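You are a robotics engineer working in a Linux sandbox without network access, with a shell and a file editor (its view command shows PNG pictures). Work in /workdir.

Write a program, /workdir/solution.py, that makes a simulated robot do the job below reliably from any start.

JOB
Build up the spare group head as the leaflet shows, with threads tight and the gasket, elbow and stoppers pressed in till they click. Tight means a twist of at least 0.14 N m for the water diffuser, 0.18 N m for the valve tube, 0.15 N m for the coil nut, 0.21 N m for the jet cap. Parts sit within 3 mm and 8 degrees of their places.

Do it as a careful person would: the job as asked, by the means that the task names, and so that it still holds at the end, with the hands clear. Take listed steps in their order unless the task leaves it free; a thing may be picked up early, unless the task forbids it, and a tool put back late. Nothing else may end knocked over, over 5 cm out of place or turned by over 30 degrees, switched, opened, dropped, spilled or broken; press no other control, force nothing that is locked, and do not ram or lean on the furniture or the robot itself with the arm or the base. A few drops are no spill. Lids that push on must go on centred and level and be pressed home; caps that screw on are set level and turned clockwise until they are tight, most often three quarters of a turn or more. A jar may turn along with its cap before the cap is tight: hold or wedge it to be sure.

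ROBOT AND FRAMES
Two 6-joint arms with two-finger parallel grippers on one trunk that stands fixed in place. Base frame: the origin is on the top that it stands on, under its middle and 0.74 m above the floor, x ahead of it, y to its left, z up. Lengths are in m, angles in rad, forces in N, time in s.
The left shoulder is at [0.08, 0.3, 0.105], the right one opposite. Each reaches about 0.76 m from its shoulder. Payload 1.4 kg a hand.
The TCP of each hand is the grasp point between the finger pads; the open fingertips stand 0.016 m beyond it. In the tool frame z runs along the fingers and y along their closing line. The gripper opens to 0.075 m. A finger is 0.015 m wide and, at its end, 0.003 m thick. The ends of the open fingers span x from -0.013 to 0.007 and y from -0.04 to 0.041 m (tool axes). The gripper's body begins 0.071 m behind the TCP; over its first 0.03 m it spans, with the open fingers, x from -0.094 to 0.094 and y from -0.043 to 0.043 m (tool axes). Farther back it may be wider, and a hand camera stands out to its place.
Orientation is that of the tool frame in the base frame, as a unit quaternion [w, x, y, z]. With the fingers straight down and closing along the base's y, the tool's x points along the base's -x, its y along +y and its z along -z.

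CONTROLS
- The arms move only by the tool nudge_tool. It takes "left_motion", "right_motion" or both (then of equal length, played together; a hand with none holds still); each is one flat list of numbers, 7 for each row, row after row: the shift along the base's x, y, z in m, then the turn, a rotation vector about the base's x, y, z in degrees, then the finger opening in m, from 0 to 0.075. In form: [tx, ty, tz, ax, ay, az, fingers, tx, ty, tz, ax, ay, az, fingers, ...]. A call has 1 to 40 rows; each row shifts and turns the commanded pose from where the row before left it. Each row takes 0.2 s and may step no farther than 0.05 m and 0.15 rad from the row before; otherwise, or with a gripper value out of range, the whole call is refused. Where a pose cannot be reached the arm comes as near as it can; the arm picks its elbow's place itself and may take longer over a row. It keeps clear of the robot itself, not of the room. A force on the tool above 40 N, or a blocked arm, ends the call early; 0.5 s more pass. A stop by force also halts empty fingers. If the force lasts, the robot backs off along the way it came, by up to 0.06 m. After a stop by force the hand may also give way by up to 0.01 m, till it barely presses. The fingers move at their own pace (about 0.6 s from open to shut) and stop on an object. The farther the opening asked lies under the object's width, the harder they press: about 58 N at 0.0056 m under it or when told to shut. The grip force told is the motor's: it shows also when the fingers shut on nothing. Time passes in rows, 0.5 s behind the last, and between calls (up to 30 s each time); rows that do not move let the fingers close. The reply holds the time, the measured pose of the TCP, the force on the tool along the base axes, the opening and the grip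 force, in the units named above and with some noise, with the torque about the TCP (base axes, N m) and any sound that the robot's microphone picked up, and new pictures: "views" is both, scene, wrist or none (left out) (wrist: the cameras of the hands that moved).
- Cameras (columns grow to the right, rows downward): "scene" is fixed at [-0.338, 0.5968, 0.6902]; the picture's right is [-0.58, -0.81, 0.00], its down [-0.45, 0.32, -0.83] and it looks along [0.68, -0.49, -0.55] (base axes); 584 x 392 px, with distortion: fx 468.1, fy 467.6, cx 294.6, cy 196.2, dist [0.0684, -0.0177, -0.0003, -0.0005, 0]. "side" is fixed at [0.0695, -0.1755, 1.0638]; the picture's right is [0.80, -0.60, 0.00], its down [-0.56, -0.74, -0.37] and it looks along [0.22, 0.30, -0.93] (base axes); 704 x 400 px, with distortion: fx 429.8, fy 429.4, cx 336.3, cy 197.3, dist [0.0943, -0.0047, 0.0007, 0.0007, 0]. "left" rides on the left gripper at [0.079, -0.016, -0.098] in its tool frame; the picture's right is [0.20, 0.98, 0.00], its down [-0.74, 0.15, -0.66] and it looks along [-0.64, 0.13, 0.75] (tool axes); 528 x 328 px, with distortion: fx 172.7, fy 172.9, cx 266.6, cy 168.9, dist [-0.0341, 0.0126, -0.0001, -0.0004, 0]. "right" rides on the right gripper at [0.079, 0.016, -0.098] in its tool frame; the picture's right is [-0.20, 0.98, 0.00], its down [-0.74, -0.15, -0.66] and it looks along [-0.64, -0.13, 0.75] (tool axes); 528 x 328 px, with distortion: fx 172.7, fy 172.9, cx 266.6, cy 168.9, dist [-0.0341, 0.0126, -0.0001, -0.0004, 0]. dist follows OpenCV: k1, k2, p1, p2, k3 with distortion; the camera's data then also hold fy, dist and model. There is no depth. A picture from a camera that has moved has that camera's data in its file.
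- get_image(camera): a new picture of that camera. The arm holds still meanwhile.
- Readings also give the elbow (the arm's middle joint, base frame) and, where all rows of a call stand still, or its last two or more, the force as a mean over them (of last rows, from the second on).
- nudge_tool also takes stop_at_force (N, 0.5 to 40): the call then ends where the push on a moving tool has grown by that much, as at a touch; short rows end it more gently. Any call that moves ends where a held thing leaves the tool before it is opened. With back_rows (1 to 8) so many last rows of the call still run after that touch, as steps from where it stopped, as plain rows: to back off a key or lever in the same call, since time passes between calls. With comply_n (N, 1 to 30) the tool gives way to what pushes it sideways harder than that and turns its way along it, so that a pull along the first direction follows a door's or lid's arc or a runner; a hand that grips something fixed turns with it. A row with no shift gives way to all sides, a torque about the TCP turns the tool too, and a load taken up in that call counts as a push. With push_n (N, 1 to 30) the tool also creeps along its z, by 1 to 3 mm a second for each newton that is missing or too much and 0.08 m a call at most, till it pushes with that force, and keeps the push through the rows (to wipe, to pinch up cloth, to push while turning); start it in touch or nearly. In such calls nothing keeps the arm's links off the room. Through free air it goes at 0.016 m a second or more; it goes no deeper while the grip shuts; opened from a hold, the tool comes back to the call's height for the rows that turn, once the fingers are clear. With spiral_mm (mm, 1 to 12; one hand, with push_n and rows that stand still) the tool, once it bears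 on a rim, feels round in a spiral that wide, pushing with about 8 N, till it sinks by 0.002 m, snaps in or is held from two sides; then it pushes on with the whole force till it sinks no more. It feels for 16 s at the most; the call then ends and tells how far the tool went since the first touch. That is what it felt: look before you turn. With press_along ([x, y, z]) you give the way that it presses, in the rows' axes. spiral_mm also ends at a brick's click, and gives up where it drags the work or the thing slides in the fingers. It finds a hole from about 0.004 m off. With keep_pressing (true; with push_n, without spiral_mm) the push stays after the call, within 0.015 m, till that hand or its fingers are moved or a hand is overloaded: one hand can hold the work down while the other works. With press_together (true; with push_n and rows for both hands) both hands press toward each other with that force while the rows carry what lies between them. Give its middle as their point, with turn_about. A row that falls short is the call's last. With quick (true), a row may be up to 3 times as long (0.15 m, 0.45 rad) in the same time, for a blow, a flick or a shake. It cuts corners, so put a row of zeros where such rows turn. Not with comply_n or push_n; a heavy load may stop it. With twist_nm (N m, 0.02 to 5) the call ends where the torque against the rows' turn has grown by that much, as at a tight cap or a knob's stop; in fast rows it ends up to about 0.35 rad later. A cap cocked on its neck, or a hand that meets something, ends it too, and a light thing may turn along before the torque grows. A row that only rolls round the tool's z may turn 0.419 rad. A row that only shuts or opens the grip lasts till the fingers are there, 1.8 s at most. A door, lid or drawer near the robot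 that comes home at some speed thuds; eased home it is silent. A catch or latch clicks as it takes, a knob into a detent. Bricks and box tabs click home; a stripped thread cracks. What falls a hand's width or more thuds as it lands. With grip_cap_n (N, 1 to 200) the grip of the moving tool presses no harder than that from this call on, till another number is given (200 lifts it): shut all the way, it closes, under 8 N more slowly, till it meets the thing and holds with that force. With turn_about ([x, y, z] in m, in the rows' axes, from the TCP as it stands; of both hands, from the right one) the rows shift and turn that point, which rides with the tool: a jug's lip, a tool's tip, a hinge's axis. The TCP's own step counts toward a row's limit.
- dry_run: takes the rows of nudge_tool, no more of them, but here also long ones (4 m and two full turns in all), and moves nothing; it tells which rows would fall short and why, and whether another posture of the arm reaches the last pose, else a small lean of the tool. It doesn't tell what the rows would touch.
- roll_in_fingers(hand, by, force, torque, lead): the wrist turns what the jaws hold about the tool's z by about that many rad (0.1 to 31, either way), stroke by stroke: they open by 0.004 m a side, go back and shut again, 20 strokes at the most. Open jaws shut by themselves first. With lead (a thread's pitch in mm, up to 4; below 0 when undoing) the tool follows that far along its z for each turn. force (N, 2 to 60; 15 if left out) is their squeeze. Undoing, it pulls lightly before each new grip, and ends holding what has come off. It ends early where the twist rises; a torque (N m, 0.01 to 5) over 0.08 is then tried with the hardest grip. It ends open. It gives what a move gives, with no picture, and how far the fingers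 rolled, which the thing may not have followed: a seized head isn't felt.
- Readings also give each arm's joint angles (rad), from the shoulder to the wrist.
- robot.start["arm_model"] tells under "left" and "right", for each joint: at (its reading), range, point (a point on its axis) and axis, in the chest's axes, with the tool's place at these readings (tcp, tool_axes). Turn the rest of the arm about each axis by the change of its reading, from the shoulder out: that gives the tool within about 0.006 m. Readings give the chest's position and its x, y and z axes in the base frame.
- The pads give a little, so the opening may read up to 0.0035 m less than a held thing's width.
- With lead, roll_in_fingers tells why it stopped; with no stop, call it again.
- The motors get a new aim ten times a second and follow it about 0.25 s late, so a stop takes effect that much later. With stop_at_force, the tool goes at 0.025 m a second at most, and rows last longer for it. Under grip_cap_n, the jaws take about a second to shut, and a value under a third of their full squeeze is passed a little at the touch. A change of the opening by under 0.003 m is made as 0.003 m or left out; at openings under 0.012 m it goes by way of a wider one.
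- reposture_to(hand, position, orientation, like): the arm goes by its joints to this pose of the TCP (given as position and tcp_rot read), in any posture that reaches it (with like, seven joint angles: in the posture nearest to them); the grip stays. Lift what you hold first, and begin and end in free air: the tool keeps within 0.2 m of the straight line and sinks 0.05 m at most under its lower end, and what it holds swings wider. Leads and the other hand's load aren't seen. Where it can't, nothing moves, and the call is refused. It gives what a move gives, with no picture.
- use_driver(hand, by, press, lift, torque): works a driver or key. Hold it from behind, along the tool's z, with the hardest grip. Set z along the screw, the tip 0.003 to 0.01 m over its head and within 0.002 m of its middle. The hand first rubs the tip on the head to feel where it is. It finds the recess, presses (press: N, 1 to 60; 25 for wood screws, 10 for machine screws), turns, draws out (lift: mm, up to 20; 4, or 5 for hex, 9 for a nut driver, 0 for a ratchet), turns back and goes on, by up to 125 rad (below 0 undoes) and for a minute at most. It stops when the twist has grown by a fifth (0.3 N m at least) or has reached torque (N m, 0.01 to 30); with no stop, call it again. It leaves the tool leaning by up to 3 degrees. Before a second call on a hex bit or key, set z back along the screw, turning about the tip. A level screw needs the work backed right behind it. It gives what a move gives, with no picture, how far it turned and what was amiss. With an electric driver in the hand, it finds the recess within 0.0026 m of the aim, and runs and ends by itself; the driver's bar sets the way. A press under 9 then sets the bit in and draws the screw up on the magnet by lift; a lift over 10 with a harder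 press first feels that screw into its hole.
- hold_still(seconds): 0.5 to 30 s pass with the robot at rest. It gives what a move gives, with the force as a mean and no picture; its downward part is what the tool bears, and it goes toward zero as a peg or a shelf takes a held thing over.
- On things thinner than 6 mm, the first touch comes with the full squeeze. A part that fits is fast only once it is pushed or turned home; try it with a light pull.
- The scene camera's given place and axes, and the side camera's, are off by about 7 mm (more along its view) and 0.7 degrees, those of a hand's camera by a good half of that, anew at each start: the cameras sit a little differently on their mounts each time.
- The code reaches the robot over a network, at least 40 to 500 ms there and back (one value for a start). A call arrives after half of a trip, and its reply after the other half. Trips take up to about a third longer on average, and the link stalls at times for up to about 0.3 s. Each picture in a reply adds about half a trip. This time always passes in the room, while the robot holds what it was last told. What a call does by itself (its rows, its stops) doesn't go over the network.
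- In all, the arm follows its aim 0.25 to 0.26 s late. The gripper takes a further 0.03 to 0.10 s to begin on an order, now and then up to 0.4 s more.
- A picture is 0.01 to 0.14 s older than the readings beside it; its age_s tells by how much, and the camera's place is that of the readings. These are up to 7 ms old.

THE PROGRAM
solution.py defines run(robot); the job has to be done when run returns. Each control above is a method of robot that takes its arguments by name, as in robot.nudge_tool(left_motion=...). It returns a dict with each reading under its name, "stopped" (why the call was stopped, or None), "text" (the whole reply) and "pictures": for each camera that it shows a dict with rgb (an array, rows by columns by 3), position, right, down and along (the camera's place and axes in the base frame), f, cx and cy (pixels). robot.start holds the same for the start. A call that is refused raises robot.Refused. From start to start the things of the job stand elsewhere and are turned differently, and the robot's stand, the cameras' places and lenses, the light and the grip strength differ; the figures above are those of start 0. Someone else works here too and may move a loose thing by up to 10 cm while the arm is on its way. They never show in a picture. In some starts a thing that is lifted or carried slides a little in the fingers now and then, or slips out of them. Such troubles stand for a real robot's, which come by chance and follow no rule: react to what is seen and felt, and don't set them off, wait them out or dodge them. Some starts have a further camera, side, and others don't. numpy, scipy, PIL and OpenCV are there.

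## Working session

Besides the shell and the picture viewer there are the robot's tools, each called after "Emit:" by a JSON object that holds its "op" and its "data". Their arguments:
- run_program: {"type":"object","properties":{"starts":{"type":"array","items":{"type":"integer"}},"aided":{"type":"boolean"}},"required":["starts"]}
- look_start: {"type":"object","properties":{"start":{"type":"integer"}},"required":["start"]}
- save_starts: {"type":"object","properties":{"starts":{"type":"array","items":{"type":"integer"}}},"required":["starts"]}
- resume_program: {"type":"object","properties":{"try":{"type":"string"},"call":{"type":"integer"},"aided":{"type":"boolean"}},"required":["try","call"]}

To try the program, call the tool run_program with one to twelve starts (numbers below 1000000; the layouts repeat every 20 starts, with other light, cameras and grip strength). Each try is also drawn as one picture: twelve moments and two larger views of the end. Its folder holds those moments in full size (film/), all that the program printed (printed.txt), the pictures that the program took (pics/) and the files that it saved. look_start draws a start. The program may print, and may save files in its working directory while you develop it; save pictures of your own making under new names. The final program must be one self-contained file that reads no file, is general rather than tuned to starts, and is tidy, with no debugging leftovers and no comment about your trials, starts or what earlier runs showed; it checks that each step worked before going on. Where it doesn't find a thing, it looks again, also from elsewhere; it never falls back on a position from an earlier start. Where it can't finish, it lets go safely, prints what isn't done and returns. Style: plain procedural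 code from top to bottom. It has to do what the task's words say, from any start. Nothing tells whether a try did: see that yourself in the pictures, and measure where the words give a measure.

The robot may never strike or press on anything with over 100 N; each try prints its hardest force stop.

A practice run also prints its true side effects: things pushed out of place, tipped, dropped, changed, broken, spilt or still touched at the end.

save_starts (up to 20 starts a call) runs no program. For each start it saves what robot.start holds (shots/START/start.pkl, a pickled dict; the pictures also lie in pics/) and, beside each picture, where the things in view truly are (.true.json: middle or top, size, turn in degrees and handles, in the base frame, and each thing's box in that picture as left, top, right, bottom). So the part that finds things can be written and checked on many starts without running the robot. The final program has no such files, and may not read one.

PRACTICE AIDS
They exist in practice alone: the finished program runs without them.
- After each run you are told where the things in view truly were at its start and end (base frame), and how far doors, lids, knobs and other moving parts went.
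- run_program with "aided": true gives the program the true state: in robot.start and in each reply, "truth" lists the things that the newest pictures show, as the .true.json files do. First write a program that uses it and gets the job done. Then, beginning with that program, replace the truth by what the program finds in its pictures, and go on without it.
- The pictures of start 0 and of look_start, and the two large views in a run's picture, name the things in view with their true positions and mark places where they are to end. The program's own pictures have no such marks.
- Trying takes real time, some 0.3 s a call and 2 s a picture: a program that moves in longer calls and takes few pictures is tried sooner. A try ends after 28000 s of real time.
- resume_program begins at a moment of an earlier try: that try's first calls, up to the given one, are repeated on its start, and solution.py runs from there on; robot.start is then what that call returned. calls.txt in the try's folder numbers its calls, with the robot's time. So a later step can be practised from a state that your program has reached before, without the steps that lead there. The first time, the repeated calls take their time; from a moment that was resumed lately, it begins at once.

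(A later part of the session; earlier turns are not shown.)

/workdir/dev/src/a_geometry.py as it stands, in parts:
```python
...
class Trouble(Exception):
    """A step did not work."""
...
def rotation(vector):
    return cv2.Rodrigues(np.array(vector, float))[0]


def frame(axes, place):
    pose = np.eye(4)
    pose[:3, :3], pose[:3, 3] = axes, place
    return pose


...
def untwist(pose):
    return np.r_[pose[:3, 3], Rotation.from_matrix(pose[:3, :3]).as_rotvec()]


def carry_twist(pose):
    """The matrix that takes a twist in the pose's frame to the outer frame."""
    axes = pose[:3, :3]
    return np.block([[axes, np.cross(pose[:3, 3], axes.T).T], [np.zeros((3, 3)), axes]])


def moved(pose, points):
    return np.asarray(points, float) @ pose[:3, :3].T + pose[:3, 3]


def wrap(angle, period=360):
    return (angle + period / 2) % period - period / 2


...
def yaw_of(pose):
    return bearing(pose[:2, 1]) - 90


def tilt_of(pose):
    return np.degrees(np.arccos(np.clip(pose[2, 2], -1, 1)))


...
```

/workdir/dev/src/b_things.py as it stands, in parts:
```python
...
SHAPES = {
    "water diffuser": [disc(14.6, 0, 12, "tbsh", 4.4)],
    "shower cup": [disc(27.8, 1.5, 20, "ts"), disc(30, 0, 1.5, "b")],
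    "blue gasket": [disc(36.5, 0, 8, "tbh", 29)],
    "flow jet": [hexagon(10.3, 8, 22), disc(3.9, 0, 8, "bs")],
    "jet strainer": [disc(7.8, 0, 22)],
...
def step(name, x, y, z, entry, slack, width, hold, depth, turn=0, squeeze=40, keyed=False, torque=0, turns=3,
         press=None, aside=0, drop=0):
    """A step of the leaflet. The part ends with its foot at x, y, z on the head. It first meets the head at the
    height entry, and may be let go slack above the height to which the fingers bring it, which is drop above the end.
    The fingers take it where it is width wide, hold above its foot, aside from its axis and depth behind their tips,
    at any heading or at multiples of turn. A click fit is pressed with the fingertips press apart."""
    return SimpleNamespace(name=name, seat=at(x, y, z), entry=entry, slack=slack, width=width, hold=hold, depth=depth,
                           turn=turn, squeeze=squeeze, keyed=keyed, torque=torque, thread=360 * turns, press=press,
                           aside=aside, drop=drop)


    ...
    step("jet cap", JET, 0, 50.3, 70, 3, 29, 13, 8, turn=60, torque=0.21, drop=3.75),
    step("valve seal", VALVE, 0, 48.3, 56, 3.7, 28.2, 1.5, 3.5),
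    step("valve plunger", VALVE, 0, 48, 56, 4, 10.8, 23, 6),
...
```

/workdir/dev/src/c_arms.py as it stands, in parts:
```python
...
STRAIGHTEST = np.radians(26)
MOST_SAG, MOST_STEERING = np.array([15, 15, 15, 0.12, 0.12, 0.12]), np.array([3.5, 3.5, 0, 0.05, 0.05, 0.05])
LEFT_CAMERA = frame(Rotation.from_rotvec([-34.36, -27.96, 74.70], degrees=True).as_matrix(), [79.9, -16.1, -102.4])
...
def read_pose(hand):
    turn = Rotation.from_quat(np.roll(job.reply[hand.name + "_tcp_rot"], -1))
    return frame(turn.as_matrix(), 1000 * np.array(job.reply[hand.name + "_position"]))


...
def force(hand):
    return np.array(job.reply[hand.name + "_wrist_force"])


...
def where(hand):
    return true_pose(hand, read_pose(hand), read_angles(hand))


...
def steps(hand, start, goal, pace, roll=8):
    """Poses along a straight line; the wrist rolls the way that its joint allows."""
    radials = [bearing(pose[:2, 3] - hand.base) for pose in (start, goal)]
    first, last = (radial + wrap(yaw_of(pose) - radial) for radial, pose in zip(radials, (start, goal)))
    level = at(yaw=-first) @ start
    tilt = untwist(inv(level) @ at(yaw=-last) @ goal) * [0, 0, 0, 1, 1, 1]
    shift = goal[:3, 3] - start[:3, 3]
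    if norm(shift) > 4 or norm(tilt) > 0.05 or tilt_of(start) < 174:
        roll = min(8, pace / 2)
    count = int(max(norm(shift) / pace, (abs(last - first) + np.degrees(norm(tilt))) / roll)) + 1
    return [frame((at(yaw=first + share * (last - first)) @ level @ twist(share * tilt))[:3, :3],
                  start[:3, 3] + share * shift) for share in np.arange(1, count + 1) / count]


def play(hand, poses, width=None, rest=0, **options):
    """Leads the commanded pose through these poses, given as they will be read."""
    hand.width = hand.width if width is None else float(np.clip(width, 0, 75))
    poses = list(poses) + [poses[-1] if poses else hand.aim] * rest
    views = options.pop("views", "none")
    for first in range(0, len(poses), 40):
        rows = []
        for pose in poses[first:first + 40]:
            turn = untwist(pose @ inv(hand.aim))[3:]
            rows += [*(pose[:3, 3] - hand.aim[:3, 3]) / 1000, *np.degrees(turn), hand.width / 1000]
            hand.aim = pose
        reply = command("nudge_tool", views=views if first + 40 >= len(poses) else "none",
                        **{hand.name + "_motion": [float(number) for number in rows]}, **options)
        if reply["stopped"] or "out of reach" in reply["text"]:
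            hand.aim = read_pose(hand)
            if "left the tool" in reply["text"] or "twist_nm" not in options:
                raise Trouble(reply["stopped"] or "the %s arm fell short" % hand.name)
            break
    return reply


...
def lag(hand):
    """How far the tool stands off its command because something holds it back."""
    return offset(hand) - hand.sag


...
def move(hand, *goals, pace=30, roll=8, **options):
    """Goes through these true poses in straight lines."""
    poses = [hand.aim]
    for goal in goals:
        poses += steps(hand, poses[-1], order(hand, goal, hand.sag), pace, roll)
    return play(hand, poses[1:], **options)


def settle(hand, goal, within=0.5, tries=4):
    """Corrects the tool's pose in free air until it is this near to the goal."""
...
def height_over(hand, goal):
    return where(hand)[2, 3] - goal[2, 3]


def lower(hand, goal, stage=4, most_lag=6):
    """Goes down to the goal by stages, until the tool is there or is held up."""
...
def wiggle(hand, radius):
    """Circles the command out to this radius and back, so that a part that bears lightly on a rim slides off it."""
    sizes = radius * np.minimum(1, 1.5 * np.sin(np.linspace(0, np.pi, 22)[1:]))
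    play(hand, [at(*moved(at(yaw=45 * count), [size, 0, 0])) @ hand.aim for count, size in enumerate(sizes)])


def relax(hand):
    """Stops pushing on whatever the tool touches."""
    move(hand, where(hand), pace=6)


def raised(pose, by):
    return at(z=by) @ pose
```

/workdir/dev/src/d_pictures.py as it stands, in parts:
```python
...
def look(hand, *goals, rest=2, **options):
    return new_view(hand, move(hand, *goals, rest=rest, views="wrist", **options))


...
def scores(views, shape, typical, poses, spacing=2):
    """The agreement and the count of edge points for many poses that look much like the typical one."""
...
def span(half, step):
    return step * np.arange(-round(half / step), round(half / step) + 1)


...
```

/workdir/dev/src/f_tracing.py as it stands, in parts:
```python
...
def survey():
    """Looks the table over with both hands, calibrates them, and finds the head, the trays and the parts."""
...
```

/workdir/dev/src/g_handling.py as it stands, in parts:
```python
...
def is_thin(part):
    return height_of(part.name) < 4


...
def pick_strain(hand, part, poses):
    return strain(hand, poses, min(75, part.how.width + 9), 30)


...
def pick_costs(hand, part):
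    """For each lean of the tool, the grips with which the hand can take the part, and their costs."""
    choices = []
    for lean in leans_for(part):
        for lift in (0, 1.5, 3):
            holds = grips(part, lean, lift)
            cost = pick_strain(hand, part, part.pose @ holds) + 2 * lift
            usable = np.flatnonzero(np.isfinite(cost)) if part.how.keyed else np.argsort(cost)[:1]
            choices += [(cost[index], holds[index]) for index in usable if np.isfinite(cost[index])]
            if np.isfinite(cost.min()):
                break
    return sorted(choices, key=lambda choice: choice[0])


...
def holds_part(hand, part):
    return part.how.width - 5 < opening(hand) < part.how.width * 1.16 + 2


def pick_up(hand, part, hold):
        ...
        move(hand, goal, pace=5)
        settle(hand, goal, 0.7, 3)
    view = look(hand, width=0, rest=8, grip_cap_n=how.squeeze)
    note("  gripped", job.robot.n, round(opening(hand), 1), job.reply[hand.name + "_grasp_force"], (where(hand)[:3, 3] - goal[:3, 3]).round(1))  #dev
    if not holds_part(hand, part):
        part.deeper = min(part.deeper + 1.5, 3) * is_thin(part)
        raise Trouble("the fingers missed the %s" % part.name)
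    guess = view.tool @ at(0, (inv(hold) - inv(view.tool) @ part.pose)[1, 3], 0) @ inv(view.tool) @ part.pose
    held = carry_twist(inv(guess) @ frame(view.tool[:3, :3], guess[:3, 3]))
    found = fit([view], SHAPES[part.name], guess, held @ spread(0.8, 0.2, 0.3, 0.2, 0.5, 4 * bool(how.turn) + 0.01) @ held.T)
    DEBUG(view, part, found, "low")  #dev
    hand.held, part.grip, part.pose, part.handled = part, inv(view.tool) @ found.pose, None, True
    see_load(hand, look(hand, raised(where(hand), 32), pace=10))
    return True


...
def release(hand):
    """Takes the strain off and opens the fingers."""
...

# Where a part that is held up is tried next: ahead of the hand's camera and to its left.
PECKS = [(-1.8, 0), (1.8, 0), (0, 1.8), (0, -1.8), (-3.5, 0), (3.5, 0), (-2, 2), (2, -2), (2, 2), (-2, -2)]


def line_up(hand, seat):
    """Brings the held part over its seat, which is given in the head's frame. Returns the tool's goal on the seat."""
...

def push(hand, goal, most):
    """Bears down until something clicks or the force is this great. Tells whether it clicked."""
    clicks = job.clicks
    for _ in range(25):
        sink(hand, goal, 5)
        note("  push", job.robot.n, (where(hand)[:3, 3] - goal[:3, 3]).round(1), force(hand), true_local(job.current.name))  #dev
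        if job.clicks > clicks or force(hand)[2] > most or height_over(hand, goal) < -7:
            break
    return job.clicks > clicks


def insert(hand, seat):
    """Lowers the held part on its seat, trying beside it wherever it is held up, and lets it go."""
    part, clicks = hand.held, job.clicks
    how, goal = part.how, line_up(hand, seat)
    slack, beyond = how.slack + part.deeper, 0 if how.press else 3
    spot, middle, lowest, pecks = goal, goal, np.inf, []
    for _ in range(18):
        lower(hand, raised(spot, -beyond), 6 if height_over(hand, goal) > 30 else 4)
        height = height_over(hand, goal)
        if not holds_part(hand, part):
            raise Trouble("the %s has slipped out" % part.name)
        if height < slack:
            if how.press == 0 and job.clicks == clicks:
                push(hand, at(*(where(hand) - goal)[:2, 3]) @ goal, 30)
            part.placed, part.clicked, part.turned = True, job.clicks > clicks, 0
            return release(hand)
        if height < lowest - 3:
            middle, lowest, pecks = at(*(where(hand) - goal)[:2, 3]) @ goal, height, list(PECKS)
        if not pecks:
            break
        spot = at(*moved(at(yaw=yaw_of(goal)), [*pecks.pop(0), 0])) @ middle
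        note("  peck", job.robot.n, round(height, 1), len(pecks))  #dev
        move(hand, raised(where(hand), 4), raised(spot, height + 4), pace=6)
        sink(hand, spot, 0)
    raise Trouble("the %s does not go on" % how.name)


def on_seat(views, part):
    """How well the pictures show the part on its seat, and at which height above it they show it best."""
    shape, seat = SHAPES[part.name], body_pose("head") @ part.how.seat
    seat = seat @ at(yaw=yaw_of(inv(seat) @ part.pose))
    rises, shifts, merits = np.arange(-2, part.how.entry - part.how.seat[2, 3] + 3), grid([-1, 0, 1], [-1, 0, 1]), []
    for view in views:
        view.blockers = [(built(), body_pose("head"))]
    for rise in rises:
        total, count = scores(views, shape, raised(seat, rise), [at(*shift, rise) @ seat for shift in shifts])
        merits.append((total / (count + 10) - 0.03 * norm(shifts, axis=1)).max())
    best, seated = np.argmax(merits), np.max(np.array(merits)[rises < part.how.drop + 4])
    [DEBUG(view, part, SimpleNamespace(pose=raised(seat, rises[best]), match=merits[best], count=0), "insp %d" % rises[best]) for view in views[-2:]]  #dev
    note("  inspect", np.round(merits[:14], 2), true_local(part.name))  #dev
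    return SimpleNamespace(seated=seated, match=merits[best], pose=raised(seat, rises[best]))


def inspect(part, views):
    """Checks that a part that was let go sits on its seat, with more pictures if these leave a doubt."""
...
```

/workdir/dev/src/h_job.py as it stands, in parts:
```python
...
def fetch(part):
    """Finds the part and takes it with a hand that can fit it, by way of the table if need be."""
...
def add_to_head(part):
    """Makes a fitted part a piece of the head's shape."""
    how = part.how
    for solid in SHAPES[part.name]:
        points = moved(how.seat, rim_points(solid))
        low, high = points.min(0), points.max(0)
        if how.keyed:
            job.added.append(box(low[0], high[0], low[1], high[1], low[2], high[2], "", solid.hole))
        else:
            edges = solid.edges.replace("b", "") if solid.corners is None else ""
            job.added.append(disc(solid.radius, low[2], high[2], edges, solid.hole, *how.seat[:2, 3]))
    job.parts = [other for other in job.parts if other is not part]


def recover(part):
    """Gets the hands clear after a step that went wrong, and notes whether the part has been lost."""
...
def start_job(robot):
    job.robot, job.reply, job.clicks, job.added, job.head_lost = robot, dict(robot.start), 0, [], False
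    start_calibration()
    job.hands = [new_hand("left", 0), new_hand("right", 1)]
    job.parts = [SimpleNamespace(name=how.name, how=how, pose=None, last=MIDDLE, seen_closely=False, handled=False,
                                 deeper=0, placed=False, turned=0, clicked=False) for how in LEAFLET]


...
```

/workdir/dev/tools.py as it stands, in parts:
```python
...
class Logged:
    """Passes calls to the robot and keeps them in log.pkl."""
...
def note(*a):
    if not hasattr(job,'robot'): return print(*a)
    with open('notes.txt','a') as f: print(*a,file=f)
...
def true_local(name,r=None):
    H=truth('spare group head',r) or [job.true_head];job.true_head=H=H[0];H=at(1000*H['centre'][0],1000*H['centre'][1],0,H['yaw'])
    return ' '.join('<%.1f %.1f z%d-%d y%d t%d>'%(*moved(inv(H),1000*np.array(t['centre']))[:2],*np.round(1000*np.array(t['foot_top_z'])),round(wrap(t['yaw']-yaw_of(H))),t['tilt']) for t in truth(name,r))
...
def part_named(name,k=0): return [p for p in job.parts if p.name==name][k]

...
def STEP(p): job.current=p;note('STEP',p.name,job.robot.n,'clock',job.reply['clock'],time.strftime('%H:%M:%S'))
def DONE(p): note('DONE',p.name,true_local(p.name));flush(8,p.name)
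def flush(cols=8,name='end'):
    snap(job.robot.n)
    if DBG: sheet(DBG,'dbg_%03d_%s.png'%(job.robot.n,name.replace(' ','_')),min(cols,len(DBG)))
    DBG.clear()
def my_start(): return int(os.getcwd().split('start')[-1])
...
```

```bash
cd /workdir/dev; python - <<'E'
def sub(p,*pairs):
    p='src/'+p;s=open(p).read()
    for a,b in zip(pairs[::2],pairs[1::2]):
        assert s.count(a)==1,(p,a,s.count(a));s=s.replace(a,b)
    open(p,'w').write(s)
sub('c_arms.py',
'np.array([15, 15, 15, 0.12, 0.12, 0.12])','np.array([30, 30, 30, 0.15, 0.15, 0.15])',
'''    if norm(shift) > 4 or norm(tilt) > 0.05 or tilt_of(start) < 174:
        roll = min(8, pace / 2)
''','''    roll = min(roll, pace / 2)
''',
'''def play(hand, poses, width=None, rest=0, **options):
    """Leads the commanded pose through these poses, given as they will be read."""
    hand.width = hand.width if width is None else float(np.clip(width, 0, 75))
    poses = list(poses) + [poses[-1] if poses else hand.aim] * rest
''','''def split(start, goal):
    """Poses from start to goal that are no farther apart than a row may step."""
    shift, turn = goal[:3, 3] - start[:3, 3], untwist(goal @ inv(start))[3:]
    rolls = norm(np.cross(turn, start[:3, 2])) < 0.015 and norm(shift) < 1.7
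    count = int(max(norm(shift) / 49, norm(turn) / (0.41 if rolls else 0.148))) + 1
    return [frame(rotation(share * turn) @ start[:3, :3], start[:3, 3] + share * shift)
            for share in np.arange(1, count + 1) / count]


def play(hand, poses, width=None, rest=0, **options):
    """Leads the commanded pose through these poses, given as they will be read."""
    hand.width = hand.width if width is None else float(np.clip(width, 0, 75))
    poses = [hand.aim, *poses]
    poses = [pose for start, goal in zip(poses, poses[1:]) for pose in split(start, goal)] + poses[-1:] * rest
''',
'''            hand.aim = read_pose(hand)
            if "left''','''            hand.aim, hand.sag = read_pose(hand), np.zeros(6)
            if "left''')
sub('b_things.py',
'press=None, aside=0, drop=0):','press=None, aside=0, drop=0, snug=False):',
'aside=aside, drop=drop)','aside=aside, drop=drop, snug=snug)',
'3.7, 28.2, 1.5, 3.5),','3.2, 28.2, 1.5, 3.5, squeeze=60, snug=True),')
s=open('src/g_handling.py').read()
a=s.index('def insert(');b=s.index('def on_seat(')
s=s[:a]+'''def work_down(hand, goal):
    """Lowers the held part lightly, circling ever wider wherever it is held up. Returns the goal beneath it."""
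    part, spot, heights = hand.held, goal, [np.inf]
    how, stage, most_lag = part.how, *((2.5, 4) if is_thin(part) else (4, 5))
    while len(heights) <= len(WIGGLES):
        lower(hand, raised(spot, 0 if how.press else -3), stage, most_lag)
        height, beneath = height_over(hand, goal), at(*(where(hand) - goal)[:2, 3]) @ goal
        note("  held up", job.robot.n, (where(hand)[:3, 3] - goal[:3, 3]).round(1), "lag %.1f" % lag(hand)[2], true_local(part.name))  #dev
        if not holds_part(hand, part):
            raise Trouble("the %s has slipped out" % part.name)
        if height < how.slack + part.deeper or how.snug and len(heights) > 1 and height < heights[1] - 0.9:
            return beneath
        spot = beneath if 1 < heights[-1] - height < np.inf else spot
        heights = [height] if height < heights[0] - 3 else heights + [height]
        wiggle(hand, WIGGLES[min(len(heights), len(WIGGLES)) - 1])
    raise Trouble("the %s does not go on" % part.name)


def insert(hand, seat):
    """Brings the held part on its seat, pushes it home if it is a tight fit, and lets it go."""
    part, clicks = hand.held, job.clicks
    goal = work_down(hand, line_up(hand, seat))
    if part.how.snug or part.how.press == 0 and job.clicks == clicks:
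        push(hand, goal, *((24, 1) if part.how.snug else (30, -7)))
    part.placed, part.clicked, part.turned = True, job.clicks > clicks, 0
    release(hand)


'''+s[b:]
open('src/g_handling.py','w').write(s)
sub('g_handling.py',
'''# Where a part that is held up is tried next: ahead of the hand's camera and to its left.
PECKS = [(-1.8, 0), (1.8, 0), (0, 1.8), (0, -1.8), (-3.5, 0), (3.5, 0), (-2, 2), (2, -2), (2, 2), (-2, -2)]
''','''WIGGLES = [5.5, 7.5, 9, 10.5, 12, 13.5, 15]
''',
'''def push(hand, goal, most):
    """Bears down until something clicks or the force is this great. Tells whether it clicked."""''',
'''def push(hand, goal, most, lowest=-7):
    """Bears down until something clicks, the force is this great or the tool this low. Tells whether it clicked."""''',
'height_over(hand, goal) < -7:','height_over(hand, goal) < lowest:',
'''            cost = pick_strain(hand, part, part.pose @ holds) + 2 * lift
''','''            cost = pick_strain(hand, part, part.pose @ holds) + 2 * lift
            if part.how.keyed:
                cost += np.abs([wrap(yaw_of(hold) - 90, part.how.turn) for hold in holds]) / 4
''',
'''    held = carry_twist(''','''    if how.keyed:
        guess = guess @ at(yaw=max(span(9, 1), key=lambda yaw: scores(
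            [view], SHAPES[part.name], guess @ at(yaw=yaw), [guess @ at(yaw=yaw)], 1)[0][0] - (yaw / 4) ** 2))
    held = carry_twist(''',
'4 * bool(how.turn) + 0.01)','(4 if how.turn == 60 else 0.5))')
E
cat > ../solution.py <<'E'
import sys; sys.path.insert(0,'/workdir/dev')
from tools import *
import tools
def wiggle2(hand, radius):
    sizes = radius * np.minimum(1, 1.5 * np.sin(np.linspace(0, np.pi, 22)[1:]))
    P=[at(*moved(at(yaw=45 * count), [size, 0, 0])) @ hand.aim for count, size in enumerate(sizes)];W=[];F=[]
    for a,b in ((0,7),(7,9),(9,11),(11,13),(13,21)):
        play(hand,P[a:b]);W.append(where(hand)[:3,3]);F.append(norm(force(hand)[:2]))
    W=np.array(W)[:4];note('   wig',radius,'range',np.ptp(W,axis=0).round(1),'F',np.round(F[:4],1))
def run(robot):
    start_job(Logged(robot));k=my_start();survey();rng=np.random.default_rng(k)
    try:
      for name in ('valve seal',):
        p=part_named(name);STEP(p);how=p.how
        for _ in range(3):
            try: hand,seat=fetch(p);break
            except Trouble as t: note('TROUBLE',t);recover(p)
        for trial in range(6):
            tools.wiggle=wiggle2 if trial%2 else wiggle
            goal=line_up(hand,seat);off=np.r_[rng.uniform(-2,2,2)*(trial>0),0];goal=at(*off)@goal
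            settle(hand,raised(goal,11),.7,3);note('TRIAL',trial,true_local(name))
            try:
                g=work_down(hand,goal);push(hand,g,24,1);note('RESULT',round(height_over(hand,g),1),true_local(name))
            except Trouble as t: note('RESULT',t,true_local(name))
            if trial<5:
                relax(hand);move(hand,raised(where(hand),15),pace=3);move(hand,raised(where(hand),35),pace=5)
                if not holds_part(hand,p): note('LOST');break
      release(hand);inspect(p,[look(hand,raised(where(hand),30))]);DONE(p)
    except Exception: note('FAILED',traceback.format_exc()[-900:])
    flush()
E
python -c "import tools"
```

```text
(no output)
```

Emit:
{"op": "run_program", "data": {"starts": [0,1,3,4], "aided": true}}

```text
start 0: the program ran to its end; ended at 383 s after 235 calls; force stops 0; side effects: none; picture: runs/037_start0/film.png
truly, at the start (base frame, m): spare group head middle [0.276, 0.053, 0.028], turned -164.0 degrees; shower cup middle [0.253, 0.437, 0.016], turned -90.0 degrees; valve seal middle [0.243, 0.36, 0.02], turned -90.0 degrees; valve plunger middle [0.298, 0.504, 0.014], turned 43.0 degrees; solenoid coil middle [0.354, 0.325, 0.024], turned -90.0 degrees; coil washer middle [0.246, -0.117, 0.019], turned -90.0 degrees; flow jet middle [0.286, -0.18, 0.017], turned 25.0 degrees; jet strainer middle [0.315, -0.344, 0.011], turned 28.0 degrees; copper ring middle [0.356, -0.18, 0.019], turned -90.0 degrees; water diffuser middle [0.246, 0.303, 0.012], turned -90.0 degrees; blue gasket middle [0.343, 0.433, 0.01], turned -90.0 degrees; valve tube middle [0.301, 0.3, 0.041], turned -90.0 degrees; coil nut middle [0.301, -0.117, 0.011], turned -90.0 degrees; drain elbow middle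 [0.358, -0.117, 0.017], turned -90.0 degrees; jet cap middle [0.365, -0.236, 0.019], turned 144.0 degrees; red stopper middle [0.272, -0.241, 0.016], turned -131.0 degrees
truly, at the end (base frame, m): spare group head middle [0.276, 0.053, 0.028], turned -164.0 degrees; shower cup middle [0.253, 0.437, 0.016], turned -90.0 degrees; valve seal middle [0.272, 0.048, 0.054], turned -155.0 degrees; valve plunger middle [0.298, 0.504, 0.014], turned 43.0 degrees; solenoid coil middle [0.354, 0.325, 0.024], turned -90.0 degrees; coil washer middle [0.246, -0.117, 0.019], turned -90.0 degrees; flow jet middle [0.286, -0.18, 0.017], turned 25.0 degrees; jet strainer middle [0.315, -0.344, 0.011], turned 28.0 degrees; copper ring middle [0.356, -0.18, 0.019], turned -90.0 degrees; water diffuser middle [0.246, 0.303, 0.012], turned -90.0 degrees; blue gasket middle [0.343, 0.433, 0.01], turned -90.0 degrees; valve tube middle [0.301, 0.3, 0.041], turned -90.0 degrees; coil nut middle [0.301, -0.117, 0.011], turned -90.0 degrees; drain elbow middle [0.358, -0.117, 0.017], turned -90.0 degrees; jet cap middle [0.365, -0.236, 0.019], turned 144.0 degrees; red stopper middle [0.272, -0.241, 0.016], turned -131.0 degrees

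start 1: the program ran to its end; ended at 414 s after 211 calls; force stops 0; side effects: none; picture: runs/037_start1/film.png
truly, at the start (base frame, m): spare group head middle [0.255, -0.044, 0.028], turned -27.0 degrees; shower cup middle [0.253, 0.337, 0.016], turned -90.0 degrees; valve seal middle [0.243, 0.26, 0.02], turned -90.0 degrees; valve plunger middle [0.314, 0.407, 0.014], turned 174.0 degrees; solenoid coil middle [0.354, 0.225, 0.024], turned -90.0 degrees; coil washer middle [0.246, -0.217, 0.019], turned -90.0 degrees; flow jet middle [0.336, -0.378, 0.017], turned 26.0 degrees; jet strainer middle [0.262, -0.445, 0.011], turned -147.0 degrees; copper ring middle [0.356, -0.28, 0.019], turned -90.0 degrees; water diffuser middle [0.246, 0.203, 0.012], turned -90.0 degrees; blue gasket middle [0.343, 0.333, 0.01], turned -90.0 degrees; valve tube middle [0.301, 0.2, 0.041], turned -90.0 degrees; coil nut middle [0.301, -0.217, 0.011], turned -90.0 degrees; drain elbow middle [0.358, -0.217, 0.017], turned -90.0 degrees; jet cap middle [0.307, -0.32, 0.019], turned -103.0 degrees; red stopper middle [0.233, -0.315, 0.016], turned 109.0 degrees
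truly, at the end (base frame, m): spare group head middle [0.255, -0.044, 0.028], turned -27.0 degrees; shower cup middle [0.253, 0.337, 0.016], turned -90.0 degrees; valve seal middle [0.263, -0.047, 0.051], turned -134.0 degrees; solenoid coil middle [0.354, 0.225, 0.024], turned -90.0 degrees; coil washer middle [0.246, -0.217, 0.019], turned -90.0 degrees; flow jet middle [0.336, -0.378, 0.017], turned 26.0 degrees; jet strainer middle [0.262, -0.445, 0.011], turned -147.0 degrees; copper ring middle [0.356, -0.28, 0.019], turned -90.0 degrees; water diffuser middle [0.246, 0.203, 0.012], turned -90.0 degrees; blue gasket middle [0.343, 0.333, 0.01], turned -90.0 degrees; valve tube middle [0.301, 0.2, 0.041], turned -90.0 degrees; coil nut middle [0.301, -0.217, 0.011], turned -90.0 degrees; drain elbow middle [0.358, -0.217, 0.017], turned -90.0 degrees; jet cap middle [0.307, -0.32, 0.019], turned -103.0 degrees; red stopper middle [0.233, -0.315, 0.016], turned 109.0 degrees; red stopper middle [0.339, -0.44, 0.01], turned 131.0 degrees

start 3: the program ran to its end; ended at 309 s after 186 calls; force stops 0; side effects: none; picture: runs/037_start3/film.png
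truly, at the start (base frame, m): spare group head middle [0.241, 0.018, 0.028], turned 163.0 degrees; shower cup middle [0.253, 0.387, 0.016], turned -90.0 degrees; valve seal middle [0.243, 0.31, 0.02], turned -90.0 degrees; valve plunger middle [0.313, 0.454, 0.014], turned 104.0 degrees; solenoid coil middle [0.354, 0.275, 0.024], turned -90.0 degrees; coil washer middle [0.246, -0.167, 0.019], turned -90.0 degrees; flow jet middle [0.343, -0.391, 0.011], turned 156.0 degrees; jet strainer middle [0.313, -0.296, 0.017], turned -94.0 degrees; copper ring middle [0.356, -0.23, 0.019], turned -90.0 degrees; water diffuser middle [0.246, 0.253, 0.012], turned -90.0 degrees; blue gasket middle [0.343, 0.383, 0.01], turned -90.0 degrees; valve tube middle [0.301, 0.25, 0.041], turned -90.0 degrees; coil nut middle [0.301, -0.167, 0.011], turned -90.0 degrees; drain elbow middle [0.358, -0.167, 0.017], turned -90.0 degrees; jet cap middle [0.269, -0.265, 0.019], turned 82.0 degrees; red stopper middle [0.249, -0.335, 0.016], turned 177.0 degrees
truly, at the end (base frame, m): spare group head middle [0.241, 0.018, 0.028], turned 163.0 degrees; shower cup middle [0.253, 0.387, 0.016], turned -90.0 degrees; valve seal middle [0.233, 0.02, 0.05], turned -147.0 degrees; valve plunger middle [0.313, 0.454, 0.014], turned 104.0 degrees; solenoid coil middle [0.354, 0.275, 0.024], turned -90.0 degrees; coil washer middle [0.246, -0.167, 0.019], turned -90.0 degrees; flow jet middle [0.343, -0.391, 0.011], turned 156.0 degrees; jet strainer middle [0.313, -0.296, 0.017], turned -94.0 degrees; copper ring middle [0.356, -0.23, 0.019], turned -90.0 degrees; water diffuser middle [0.246, 0.253, 0.012], turned -90.0 degrees; blue gasket middle [0.343, 0.383, 0.01], turned -90.0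 degrees; valve tube middle [0.301, 0.25, 0.041], turned -90.0 degrees; coil nut middle [0.301, -0.167, 0.011], turned -90.0 degrees; drain elbow middle [0.358, -0.167, 0.017], turned -90.0 degrees; jet cap middle [0.269, -0.265, 0.019], turned 82.0 degrees; red stopper middle [0.249, -0.335, 0.016], turned 177.0 degrees

start 4: the program ran to its end; ended at 335 s after 206 calls; force stops 0; side effects: none; picture: runs/037_start4/film.png
truly, at the start (base frame, m): spare group head middle [0.275, 0.087, 0.028], turned 16.0 degrees; shower cup middle [0.253, 0.487, 0.016], turned -90.0 degrees; valve seal middle [0.243, 0.41, 0.02], turned -90.0 degrees; valve plunger middle [0.284, 0.383, 0.02], turned -69.0 degrees; solenoid coil middle [0.354, 0.375, 0.024], turned -90.0 degrees; coil washer middle [0.246, -0.067, 0.019], turned -90.0 degrees; flow jet middle [0.306, -0.27, 0.011], turned -170.0 degrees; jet strainer middle [0.234, -0.245, 0.017], turned -2.0 degrees; copper ring middle [0.356, -0.13, 0.019], turned -90.0 degrees; water diffuser middle [0.246, 0.353, 0.012], turned -90.0 degrees; blue gasket middle [0.348, 0.465, 0.01], turned 81.0 degrees; valve tube middle [0.301, 0.35, 0.041], turned -90.0 degrees; coil nut middle [0.301, -0.067, 0.011], turned -90.0 degrees; drain elbow middle [0.358, -0.067, 0.017], turned -90.0 degrees; jet cap middle [0.353, -0.203, 0.019], turned -90.0 degrees; red stopper middle [0.312, -0.224, 0.016], turned 121.0 degrees
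truly, at the end (base frame, m): spare group head middle [0.275, 0.087, 0.028], turned 16.0 degrees; shower cup middle [0.253, 0.487, 0.016], turned -90.0 degrees; valve seal middle [0.283, 0.09, 0.051], turned -167.0 degrees; valve plunger middle [0.284, 0.383, 0.02], turned -69.0 degrees; solenoid coil middle [0.354, 0.375, 0.024], turned -90.0 degrees; coil washer middle [0.246, -0.067, 0.019], turned -90.0 degrees; flow jet middle [0.306, -0.27, 0.011], turned -170.0 degrees; jet strainer middle [0.234, -0.245, 0.017], turned -2.0 degrees; copper ring middle [0.356, -0.13, 0.019], turned -90.0 degrees; water diffuser middle [0.246, 0.353, 0.012], turned -90.0 degrees; blue gasket middle [0.348, 0.465, 0.01], turned 81.0 degrees; valve tube middle [0.301, 0.35, 0.041], turned -90.0 degrees; coil nut middle [0.301, -0.067, 0.011], turned -90.0 degrees; drain elbow middle [0.358, -0.067, 0.017], turned -90.0 degrees; jet cap middle [0.353, -0.203, 0.019], turned -90.0 degrees; red stopper middle [0.312, -0.224, 0.016], turned 121.0 degrees
```

```bash
cd /workdir; for k in 0 1 3 4; do echo == $k; grep "TRIAL\|held up\|wig\|RESULT\|LOST\|FAIL\|inspect\|DONE" runs/037_start$k/notes.txt | cut -c1-130; done
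```

```text
== 0
TRIAL 0 <8.8 1.6 z58-61 y0 t1>
  held up 41 [ 0.  -0.4  8.6] lag 5.4 <8.8 1.6 z56-59 y0 t0>
  held up 42 [-0.5  0.6  7.5] lag 4.3 <8.5 0.7 z55-58 y0 t0>
  held up 44 [0.  0.4 6.7] lag 6.0 <8.5 0.7 z54-58 y1 t1>
  held up 45 [-0.4  0.1  6.2] lag 5.5 <8.5 0.7 z54-57 y1 t0>
RESULT -0.6 <8.5 0.7 z48-52 y1 t1>
TRIAL 1 <11.0 2.0 z57-60 y1 t1>
  held up 67 [0.4 0.1 8.6] lag 5.1 <10.0 2.3 z56-59 y2 t1>
   wig 5.5 range [3.3 2.  0.3] F [0.7 1.1 1.7 1.5]
  held up 72 [-0.4 -0.1  8.5] lag 5.0 <11.0 2.0 z56-59 y2 t0>
   wig 7.5 range [5.2 2.5 0.4] F [2.2 1.8 2.9 0.7]
  held up 77 [-0.4  0.1  8.5] lag 5.0 <10.0 2.3 z56-59 y2 t0>
   wig 9 range [6.4 5.8 1.4] F [1.3 2.4 2.1 1.8]
  held up 83 [0.5 1.6 6.8] lag 5.8 <8.2 -0.3 z54-58 y2 t1>
RESULT 0.6 <8.2 -0.3 z49-53 y2 t1>
TRIAL 2 <8.0 -1.2 z57-60 y2 t1>
  held up 100 [ 0.2 -0.4  7.6] lag 4.1 <7.3 -0.0 z55-59 y2 t1>
  held up 102 [-0.3 -0.8  7.3] lag 6.3 <7.3 -0.0 z55-58 y2 t0>
  held up 103 [-0.1 -0.6  6.4] lag 5.4 <7.3 -0.0 z54-57 y2 t1>
  held up 104 [-0.1 -0.6  6. ] lag 5.0 <7.3 -0.0 z53-57 y3 t0>
RESULT -0.1 <7.3 -0.0 z48-52 y3 t1>
TRIAL 3 <6.3 0.3 z57-61 y3 t1>
  held up 124 [-0.2 -0.5  8. ] lag 4.5 <7.3 -0.0 z55-59 y3 t1>
   wig 5.5 range [2.6 1.7 0.4] F [1.6 1.1 1.6 0.4]
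  held up 130 [ 0.1 -0.6  6.7] lag 5.7 <7.3 -0.0 z54-58 y3 t0>
   wig 7.5 range [3.  2.5 0.2] F [1.8 1.2 3.  1.6]
  held up 135 [ 0.1 -0.3  6. ] lag 5.0 <7.3 -0.0 z53-57 y3 t0>
   wig 9 range [3.6 2.5 0.1] F [2.9 1.8 2.1 1.3]
  held up 141 [-0.1 -0.8  4.9] lag 6.4 <7.3 -0.0 z52-56 y3 t0>
RESULT -0.1 <7.3 -0.0 z48-52 y3 t1>
TRIAL 4 <8.2 -0.3 z62-66 y3 t2>
  held up 159 [-0.1 -0.4 15.6] lag 4.5 <8.2 -0.3 z62-66 y3 t2>
  held up 161 [ 0.7 -1.3 13.6] lag 5.1 <7.3 -0.0 z60-64 y4 t1>
  held up 163 [ 1.5 -2.6 10.5] lag 4.5 <6.6 1.2 z57-61 y3 t2>
RESULT 2.3 <6.6 1.2 z46-64 y8 t24>
TRIAL 5 <6.2 3.4 z51-70 y8 t24>
  held up 191 [0.1 0.2 5.1] lag 4.1 <6.9 2.2 z46-64 y8 t25>
   wig 5.5 range [4.  2.  0.3] F [1.1 0.8 1.2 1.3]
  held up 196 [-0.2  0.3  5.2] lag 4.1 <5.9 2.5 z46-64 y8 t25>
   wig 7.5 range [4.6 2.4 0.2] F [1.1 1.6 1.3 2.2]
  held up 202 [ 0.4 -0.7  4.9] lag 6.3 <6.2 3.4 z46-64 y8 t24>
   wig 9 range [5.4 3.1 0.4] F [2.6 1.4 1.9 1.9]
  held up 207 [-1.6  0.6  4.9] lag 6.3 <7.6 1.0 z46-64 y8 t25>
   wig 10.5 range [5.  4.  0.8] F [1.9 2.7 2.2 2. ]
  held up 212 [-1.9  1.3  5.2] lag 6.6 <7.6 1.0 z46-64 y8 t24>
   wig 12 range [6.1 3.1 1. ] F [2.2 1.7 4.1 2.2]
  held up 217 [-1.4  0.9  4.7] lag 6.2 <6.6 1.2 z46-64 y8 t24>
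   wig 13.5 range [5.6 3.1 0.6] F [2.5 2.4 3.2 2. ]
  held up 222 [ 0.5 -0.5  5.1] lag 6.5 <6.2 3.4 z46-64 y8 t24>
   wig 15 range [6.6 3.5 0.4] F [3.2 2.4 2.5 1.3]
  held up 227 [ 1.4 -2.1  4.8] lag 6.2 <4.5 4.9 z46-64 y8 t24>
   wig 15 range [9.1 4.4 1.2] F [2.6 2.2 3.1 2.1]
RESULT the valve seal does not go on <5.2 3.7 z46-64 y8 t23>
  inspect [0.16 0.19 0.23 0.19 0.17 0.18 0.19 0.23 0.23 0.21 0.21 0.18 0.17] <5.2 3.7 z44-65 y9 t29>
DONE valve seal <5.2 3.7 z44-65 y9 t29>
== 1
TRIAL 0 <9.0 -2.2 z59-63 y-109 t2>
  held up 46 [ 0.1 -0.3  8.5] lag 5.1 <8.1 -2.6 z56-59 y-109 t1>
  held up 48 [0.4 0.8 7.3] lag 6.3 <8.1 -0.4 z55-59 y-109 t2>
  held up 49 [0.  0.4 5.8] lag 4.8 <8.1 -0.4 z53-57 y-109 t2>
RESULT -0.3 <8.1 -0.4 z48-52 y-109 t1>
TRIAL 1 <6.3 0.9 z59-63 y-109 t1>
  held up 70 [ 0.4 -0.5 10.5] lag 4.5 <7.1 1.4 z58-61 y-108 t1>
   wig 5.5 range [9.4 9.2 0.9] F [0.6 1.1 1.7 0.9]
  held up 76 [ 1.2 -1.2  8.5] lag 5.1 <8.5 1.0 z56-59 y-108 t1>
   wig 7.5 range [3.9 2.7 0.6] F [2.3 1.6 2.9 3.7]
  held up 82 [ 1.1 -1.5  7.1] lag 6.2 <8.5 1.0 z54-58 y-108 t1>
RESULT -0.5 <8.5 1.0 z49-52 y-108 t1>
TRIAL 2 <8.1 -0.4 z59-63 y-108 t1>
  held up 105 [ 0.6 -0.2  8.9] lag 5.5 <8.5 -1.3 z56-59 y-108 t1>
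  held up 106 [0.4 0.7 7.6] lag 4.1 <8.1 -0.4 z54-58 y-108 t1>
  held up 108 [0.4 0.3 6.8] lag 5.8 <8.1 -0.4 z53-57 y-108 t1>
  held up 109 [0.2 0.3 5.7] lag 4.7 <8.1 -0.4 z52-56 y-108 t1>
RESULT 0.6 <8.1 -0.4 z49-53 y-108 t1>
TRIAL 3 <9.4 -0.8 z58-62 y-107 t1>
  held up 131 [ 0.2 -0.6  9.3] lag 5.8 <9.4 -0.8 z55-59 y-108 t1>
   wig 5.5 range [3.9 2.1 0.3] F [2.4 3.2 1.7 1.2]
  held up 136 [0.4 0.2 8.8] lag 5.4 <9.4 -0.8 z56-59 y-107 t1>
   wig 7.5 range [3.9 3.  0.4] F [5.7 1.1 3.7 1.4]
  held up 141 [-0.7  0.5  7.4] lag 4.0 <8.1 -0.4 z54-58 y-108 t1>
RESULT -0.1 <8.1 -0.4 z49-52 y-107 t1>
TRIAL 4 <9.9 -1.7 z57-61 y-107 t2>
  held up 163 [ 0.1 -0.4  8.6] lag 5.2 <9.9 -1.7 z55-59 y-107 t1>
  held up 164 [-0.1 -0.2  8.5] lag 5.1 <9.0 -2.2 z55-59 y-107 t1>
  held up 165 [-0.6 -2.2  8.7] lag 5.4 <10.8 -3.5 z56-59 y-107 t1>
  held up 166 [-1.3  0.8  8. ] lag 4.5 <8.1 -0.4 z55-59 y-107 t2>
  held up 168 [0.4 1.5 6.5] lag 5.4 <8.1 -0.4 z53-57 y-107 t2>
RESULT 0.2 <8.1 -0.4 z48-53 y-107 t2>
TRIAL 5 <8.9 0.1 z57-61 y-107 t2>
  held up 190 [ 0.4 -0.7  8.9] lag 5.5 <9.8 0.5 z55-60 y-107 t2>
   wig 5.5 range [3.4 1.5 0.4] F [1.3 2.5 3.  2. ]
  held up 195 [-0.8  0.5  7.9] lag 4.4 <8.5 1.0 z54-58 y-107 t2>
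   wig 7.5 range [3.9 3.  0.2] F [2.4 1.5 2.7 1.7]
  held up 201 [-0.5  0.   7. ] lag 6.0 <8.5 1.0 z53-58 y-107 t2>
RESULT -0.1 <8.5 1.0 z48-53 y-107 t2>
  inspect [0.3  0.37 0.49 0.52 0.51 0.52 0.53 0.49 0.4  0.31 0.24 0.23 0.23] <8.5 1.0 z48-53 y-107 t2>
DONE valve seal <8.5 1.0 z48-53 y-107 t2>
== 3
TRIAL 0 <7.3 0.1 z58-61 y49 t1>
  held up 38 [0.5 0.4 7.4] lag 4.2 <8.2 0.4 z55-58 y50 t1>
  held up 40 [-0.3 -0.5  6.8] lag 6.1 <8.2 0.4 z54-58 y50 t1>
  held up 41 [-0.1  0.1  6.2] lag 5.5 <8.2 0.4 z54-57 y50 t0>
  held up 42 [-0.3 -0.   5.7] lag 5.0 <8.2 0.4 z53-56 y50 t0>
RESULT 0.2 <8.2 0.4 z48-52 y50 t1>
TRIAL 1 <7.3 0.1 z59-62 y49 t1>
  held up 62 [ 0.5 -0.4  8.7] lag 5.2 <6.3 -0.2 z56-60 y49 t1>
   wig 5.5 range [2.9 1.6 0.2] F [3.1 1.6 1.5 1.3]
  held up 68 [-0.3 -0.2  7.2] lag 6.1 <7.3 0.1 z54-57 y50 t0>
   wig 7.5 range [3.5 2.3 0.4] F [1.1 2.5 1.8 0.7]
  held up 73 [-0.6 -0.4  6. ] lag 4.9 <7.3 0.1 z53-56 y50 t0>
RESULT 0.7 <7.6 -0.8 z48-52 y50 t1>
TRIAL 2 <9.2 0.7 z57-61 y50 t1>
  held up 89 [ 0.5 -1.4  8.8] lag 5.3 <7.9 1.4 z56-59 y50 t1>
  held up 90 [-1.3 -1.   9. ] lag 5.5 <10.8 2.3 z56-59 y49 t1>
  held up 92 [0.7 0.1 6.7] lag 5.7 <8.5 -0.5 z54-57 y49 t1>
RESULT 0.5 <8.5 -0.5 z48-52 y50 t1>
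TRIAL 3 <7.0 1.1 z59-62 y50 t1>
  held up 112 [0.2 0.9 6.5] lag 5.5 <8.2 0.4 z54-58 y50 t1>
   wig 5.5 range [2.6 1.9 0.6] F [3.3 1.1 2.2 1.6]
  held up 118 [-0.3  0.4  4.8] lag 6.3 <8.2 0.4 z53-56 y50 t1>
   wig 7.5 range [3.3 1.9 0.6] F [2.1 2.2 2.6 1.5]
  held up 123 [-0.2  0.6  2.9] lag 4.4 <8.2 0.4 z51-54 y50 t1>
RESULT 0.9 <7.3 0.1 z49-52 y50 t0>
TRIAL 4 <6.0 0.8 z57-61 y50 t1>
  held up 141 [ 0.3 -0.6  8.1] lag 4.7 <5.7 1.8 z56-59 y50 t1>
  held up 142 [-1.6 -0.2  8. ] lag 4.5 <8.6 2.6 z56-59 y50 t0>
  held up 143 [-0.7 -0.8  8.1] lag 4.7 <6.7 2.0 z56-59 y50 t0>
  held up 145 [-1.5  1.   6.1] lag 5.1 <8.2 0.4 z54-57 y50 t1>
RESULT -0.2 <8.2 0.4 z48-52 y49 t1>
TRIAL 5 <8.2 0.4 z58-62 y50 t1>
  held up 163 [ 0.1 -0.   7.9] lag 4.5 <8.2 0.4 z55-58 y49 t1>
   wig 5.5 range [2.6 1.7 0.4] F [1.9 1.6 1.9 1.1]
  held up 169 [ 0.1 -0.4  7.3] lag 6.3 <8.2 0.4 z54-58 y50 t1>
   wig 7.5 range [3.5 2.4 0.3] F [2.5 2.2 0.9 0.3]
  held up 174 [ 0.2 -0.2  6.4] lag 5.5 <8.2 0.4 z54-57 y49 t0>
   wig 9 range [4.2 2.6 0.2] F [3.1 2.1 2.2 1.9]
  held up 179 [-0.5 -0.6  5.7] lag 4.7 <8.2 0.4 z53-56 y50 t0>
RESULT 0.4 <8.2 0.4 z48-52 y50 t1>
  inspect [0.42 0.45 0.48 0.53 0.53 0.47 0.51 0.47 0.4  0.33 0.24 0.21 0.21] <8.2 0.4 z48-52 y50 t1>
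DONE valve seal <8.2 0.4 z48-52 y50 t1>
== 4
TRIAL 0 <8.2 -0.3 z60-63 y178 t1>
  held up 42 [ 0.2 -0.1  7.8] lag 4.3 <8.5 0.7 z55-59 y178 t1>
  held up 44 [ 0.4 -0.1  6.7] lag 5.7 <8.5 0.7 z55-58 y178 t1>
  held up 45 [-0.3 -0.3  5.5] lag 4.5 <8.2 -0.3 z54-57 y178 t1>
RESULT 0.9 <8.2 -0.3 z49-53 y178 t1>
TRIAL 1 <8.4 -3.4 z59-62 y178 t1>
  held up 67 [ 0.3 -0.5  8.2] lag 4.6 <8.4 -3.4 z56-59 y178 t1>
   wig 5.5 range [3.3 3.1 1.2] F [2.3 0.8 1.9 1.3]
  held up 73 [-1.3  1.4  6.5] lag 5.5 <8.2 -0.3 z54-58 y177 t1>
   wig 7.5 range [2.8 2.9 0.4] F [3.6 1.3 1.  1.7]
  held up 78 [-1.6  1.   5.3] lag 4.4 <8.2 -0.3 z53-56 y178 t0>
RESULT 0.9 <8.2 -0.3 z49-53 y178 t1>
TRIAL 2 <7.0 -1.0 z58-61 y178 t1>
  held up 100 [ 0.5 -0.4  8. ] lag 4.3 <8.0 -1.2 z56-59 y178 t1>
  held up 102 [ 0.5 -0.3  6.4] lag 5.3 <8.2 -0.3 z54-58 y177 t1>
  held up 103 [ 0.4 -0.2  5.3] lag 4.3 <8.2 -0.3 z53-56 y177 t1>
RESULT 0.9 <8.2 -0.3 z49-53 y178 t1>
TRIAL 3 <6.7 -1.9 z58-61 y177 t0>
  held up 124 [ 0.4 -0.7  8.3] lag 4.7 <8.7 -2.5 z56-59 y177 t1>
   wig 5.5 range [3.2 3.9 1.5] F [1.4 0.7 2.1 0.7]
  held up 130 [0.7 1.5 6.6] lag 5.6 <8.2 -0.3 z54-58 y177 t1>
   wig 7.5 range [2.9 2.6 0.4] F [1.1 2.2 1.9 1.3]
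  held up 135 [0.1 0.7 5.3] lag 4.3 <8.2 -0.3 z53-56 y178 t0>
RESULT 0.8 <8.2 -0.3 z49-53 y177 t1>
TRIAL 4 <10.2 -0.8 z59-62 y178 t1>
  held up 159 [0.1 0.2 7.2] lag 6.1 <8.2 -0.3 z55-58 y177 t1>
  held up 160 [-0.2 -0.1  6.3] lag 5.3 <8.2 -0.3 z54-57 y178 t0>
  held up 161 [-0.2 -0.4  5.4] lag 4.4 <8.2 -0.3 z53-56 y177 t0>
  held up 163 [0.  0.  4.4] lag 5.9 <8.2 -0.3 z52-55 y177 t1>
RESULT 0.9 <9.2 -0.6 z49-53 y177 t1>
TRIAL 5 <9.2 -0.6 z59-62 y177 t1>
  held up 185 [1.  0.4 8.4] lag 4.8 <9.2 -0.6 z56-60 y177 t1>
   wig 5.5 range [2.8 2.  0.5] F [0.3 2.1 1.9 1.2]
  held up 191 [-0.9  0.3  6.2] lag 5.1 <8.5 0.7 z54-57 y178 t1>
   wig 7.5 range [2.5 2.5 0.4] F [1.8 1.5 1.9 1.5]
  held up 196 [-0.7  0.3  5.1] lag 4.0 <8.5 0.7 z53-56 y177 t1>
RESULT 1.0 <8.5 0.7 z49-53 y177 t1>
  inspect [0.28 0.34 0.42 0.5  0.58 0.56 0.55 0.5  0.4  0.34 0.28 0.28 0.28] <8.5 0.7 z49-53 y177 t1>
DONE valve seal <8.5 0.7 z49-53 y177 t1>
```

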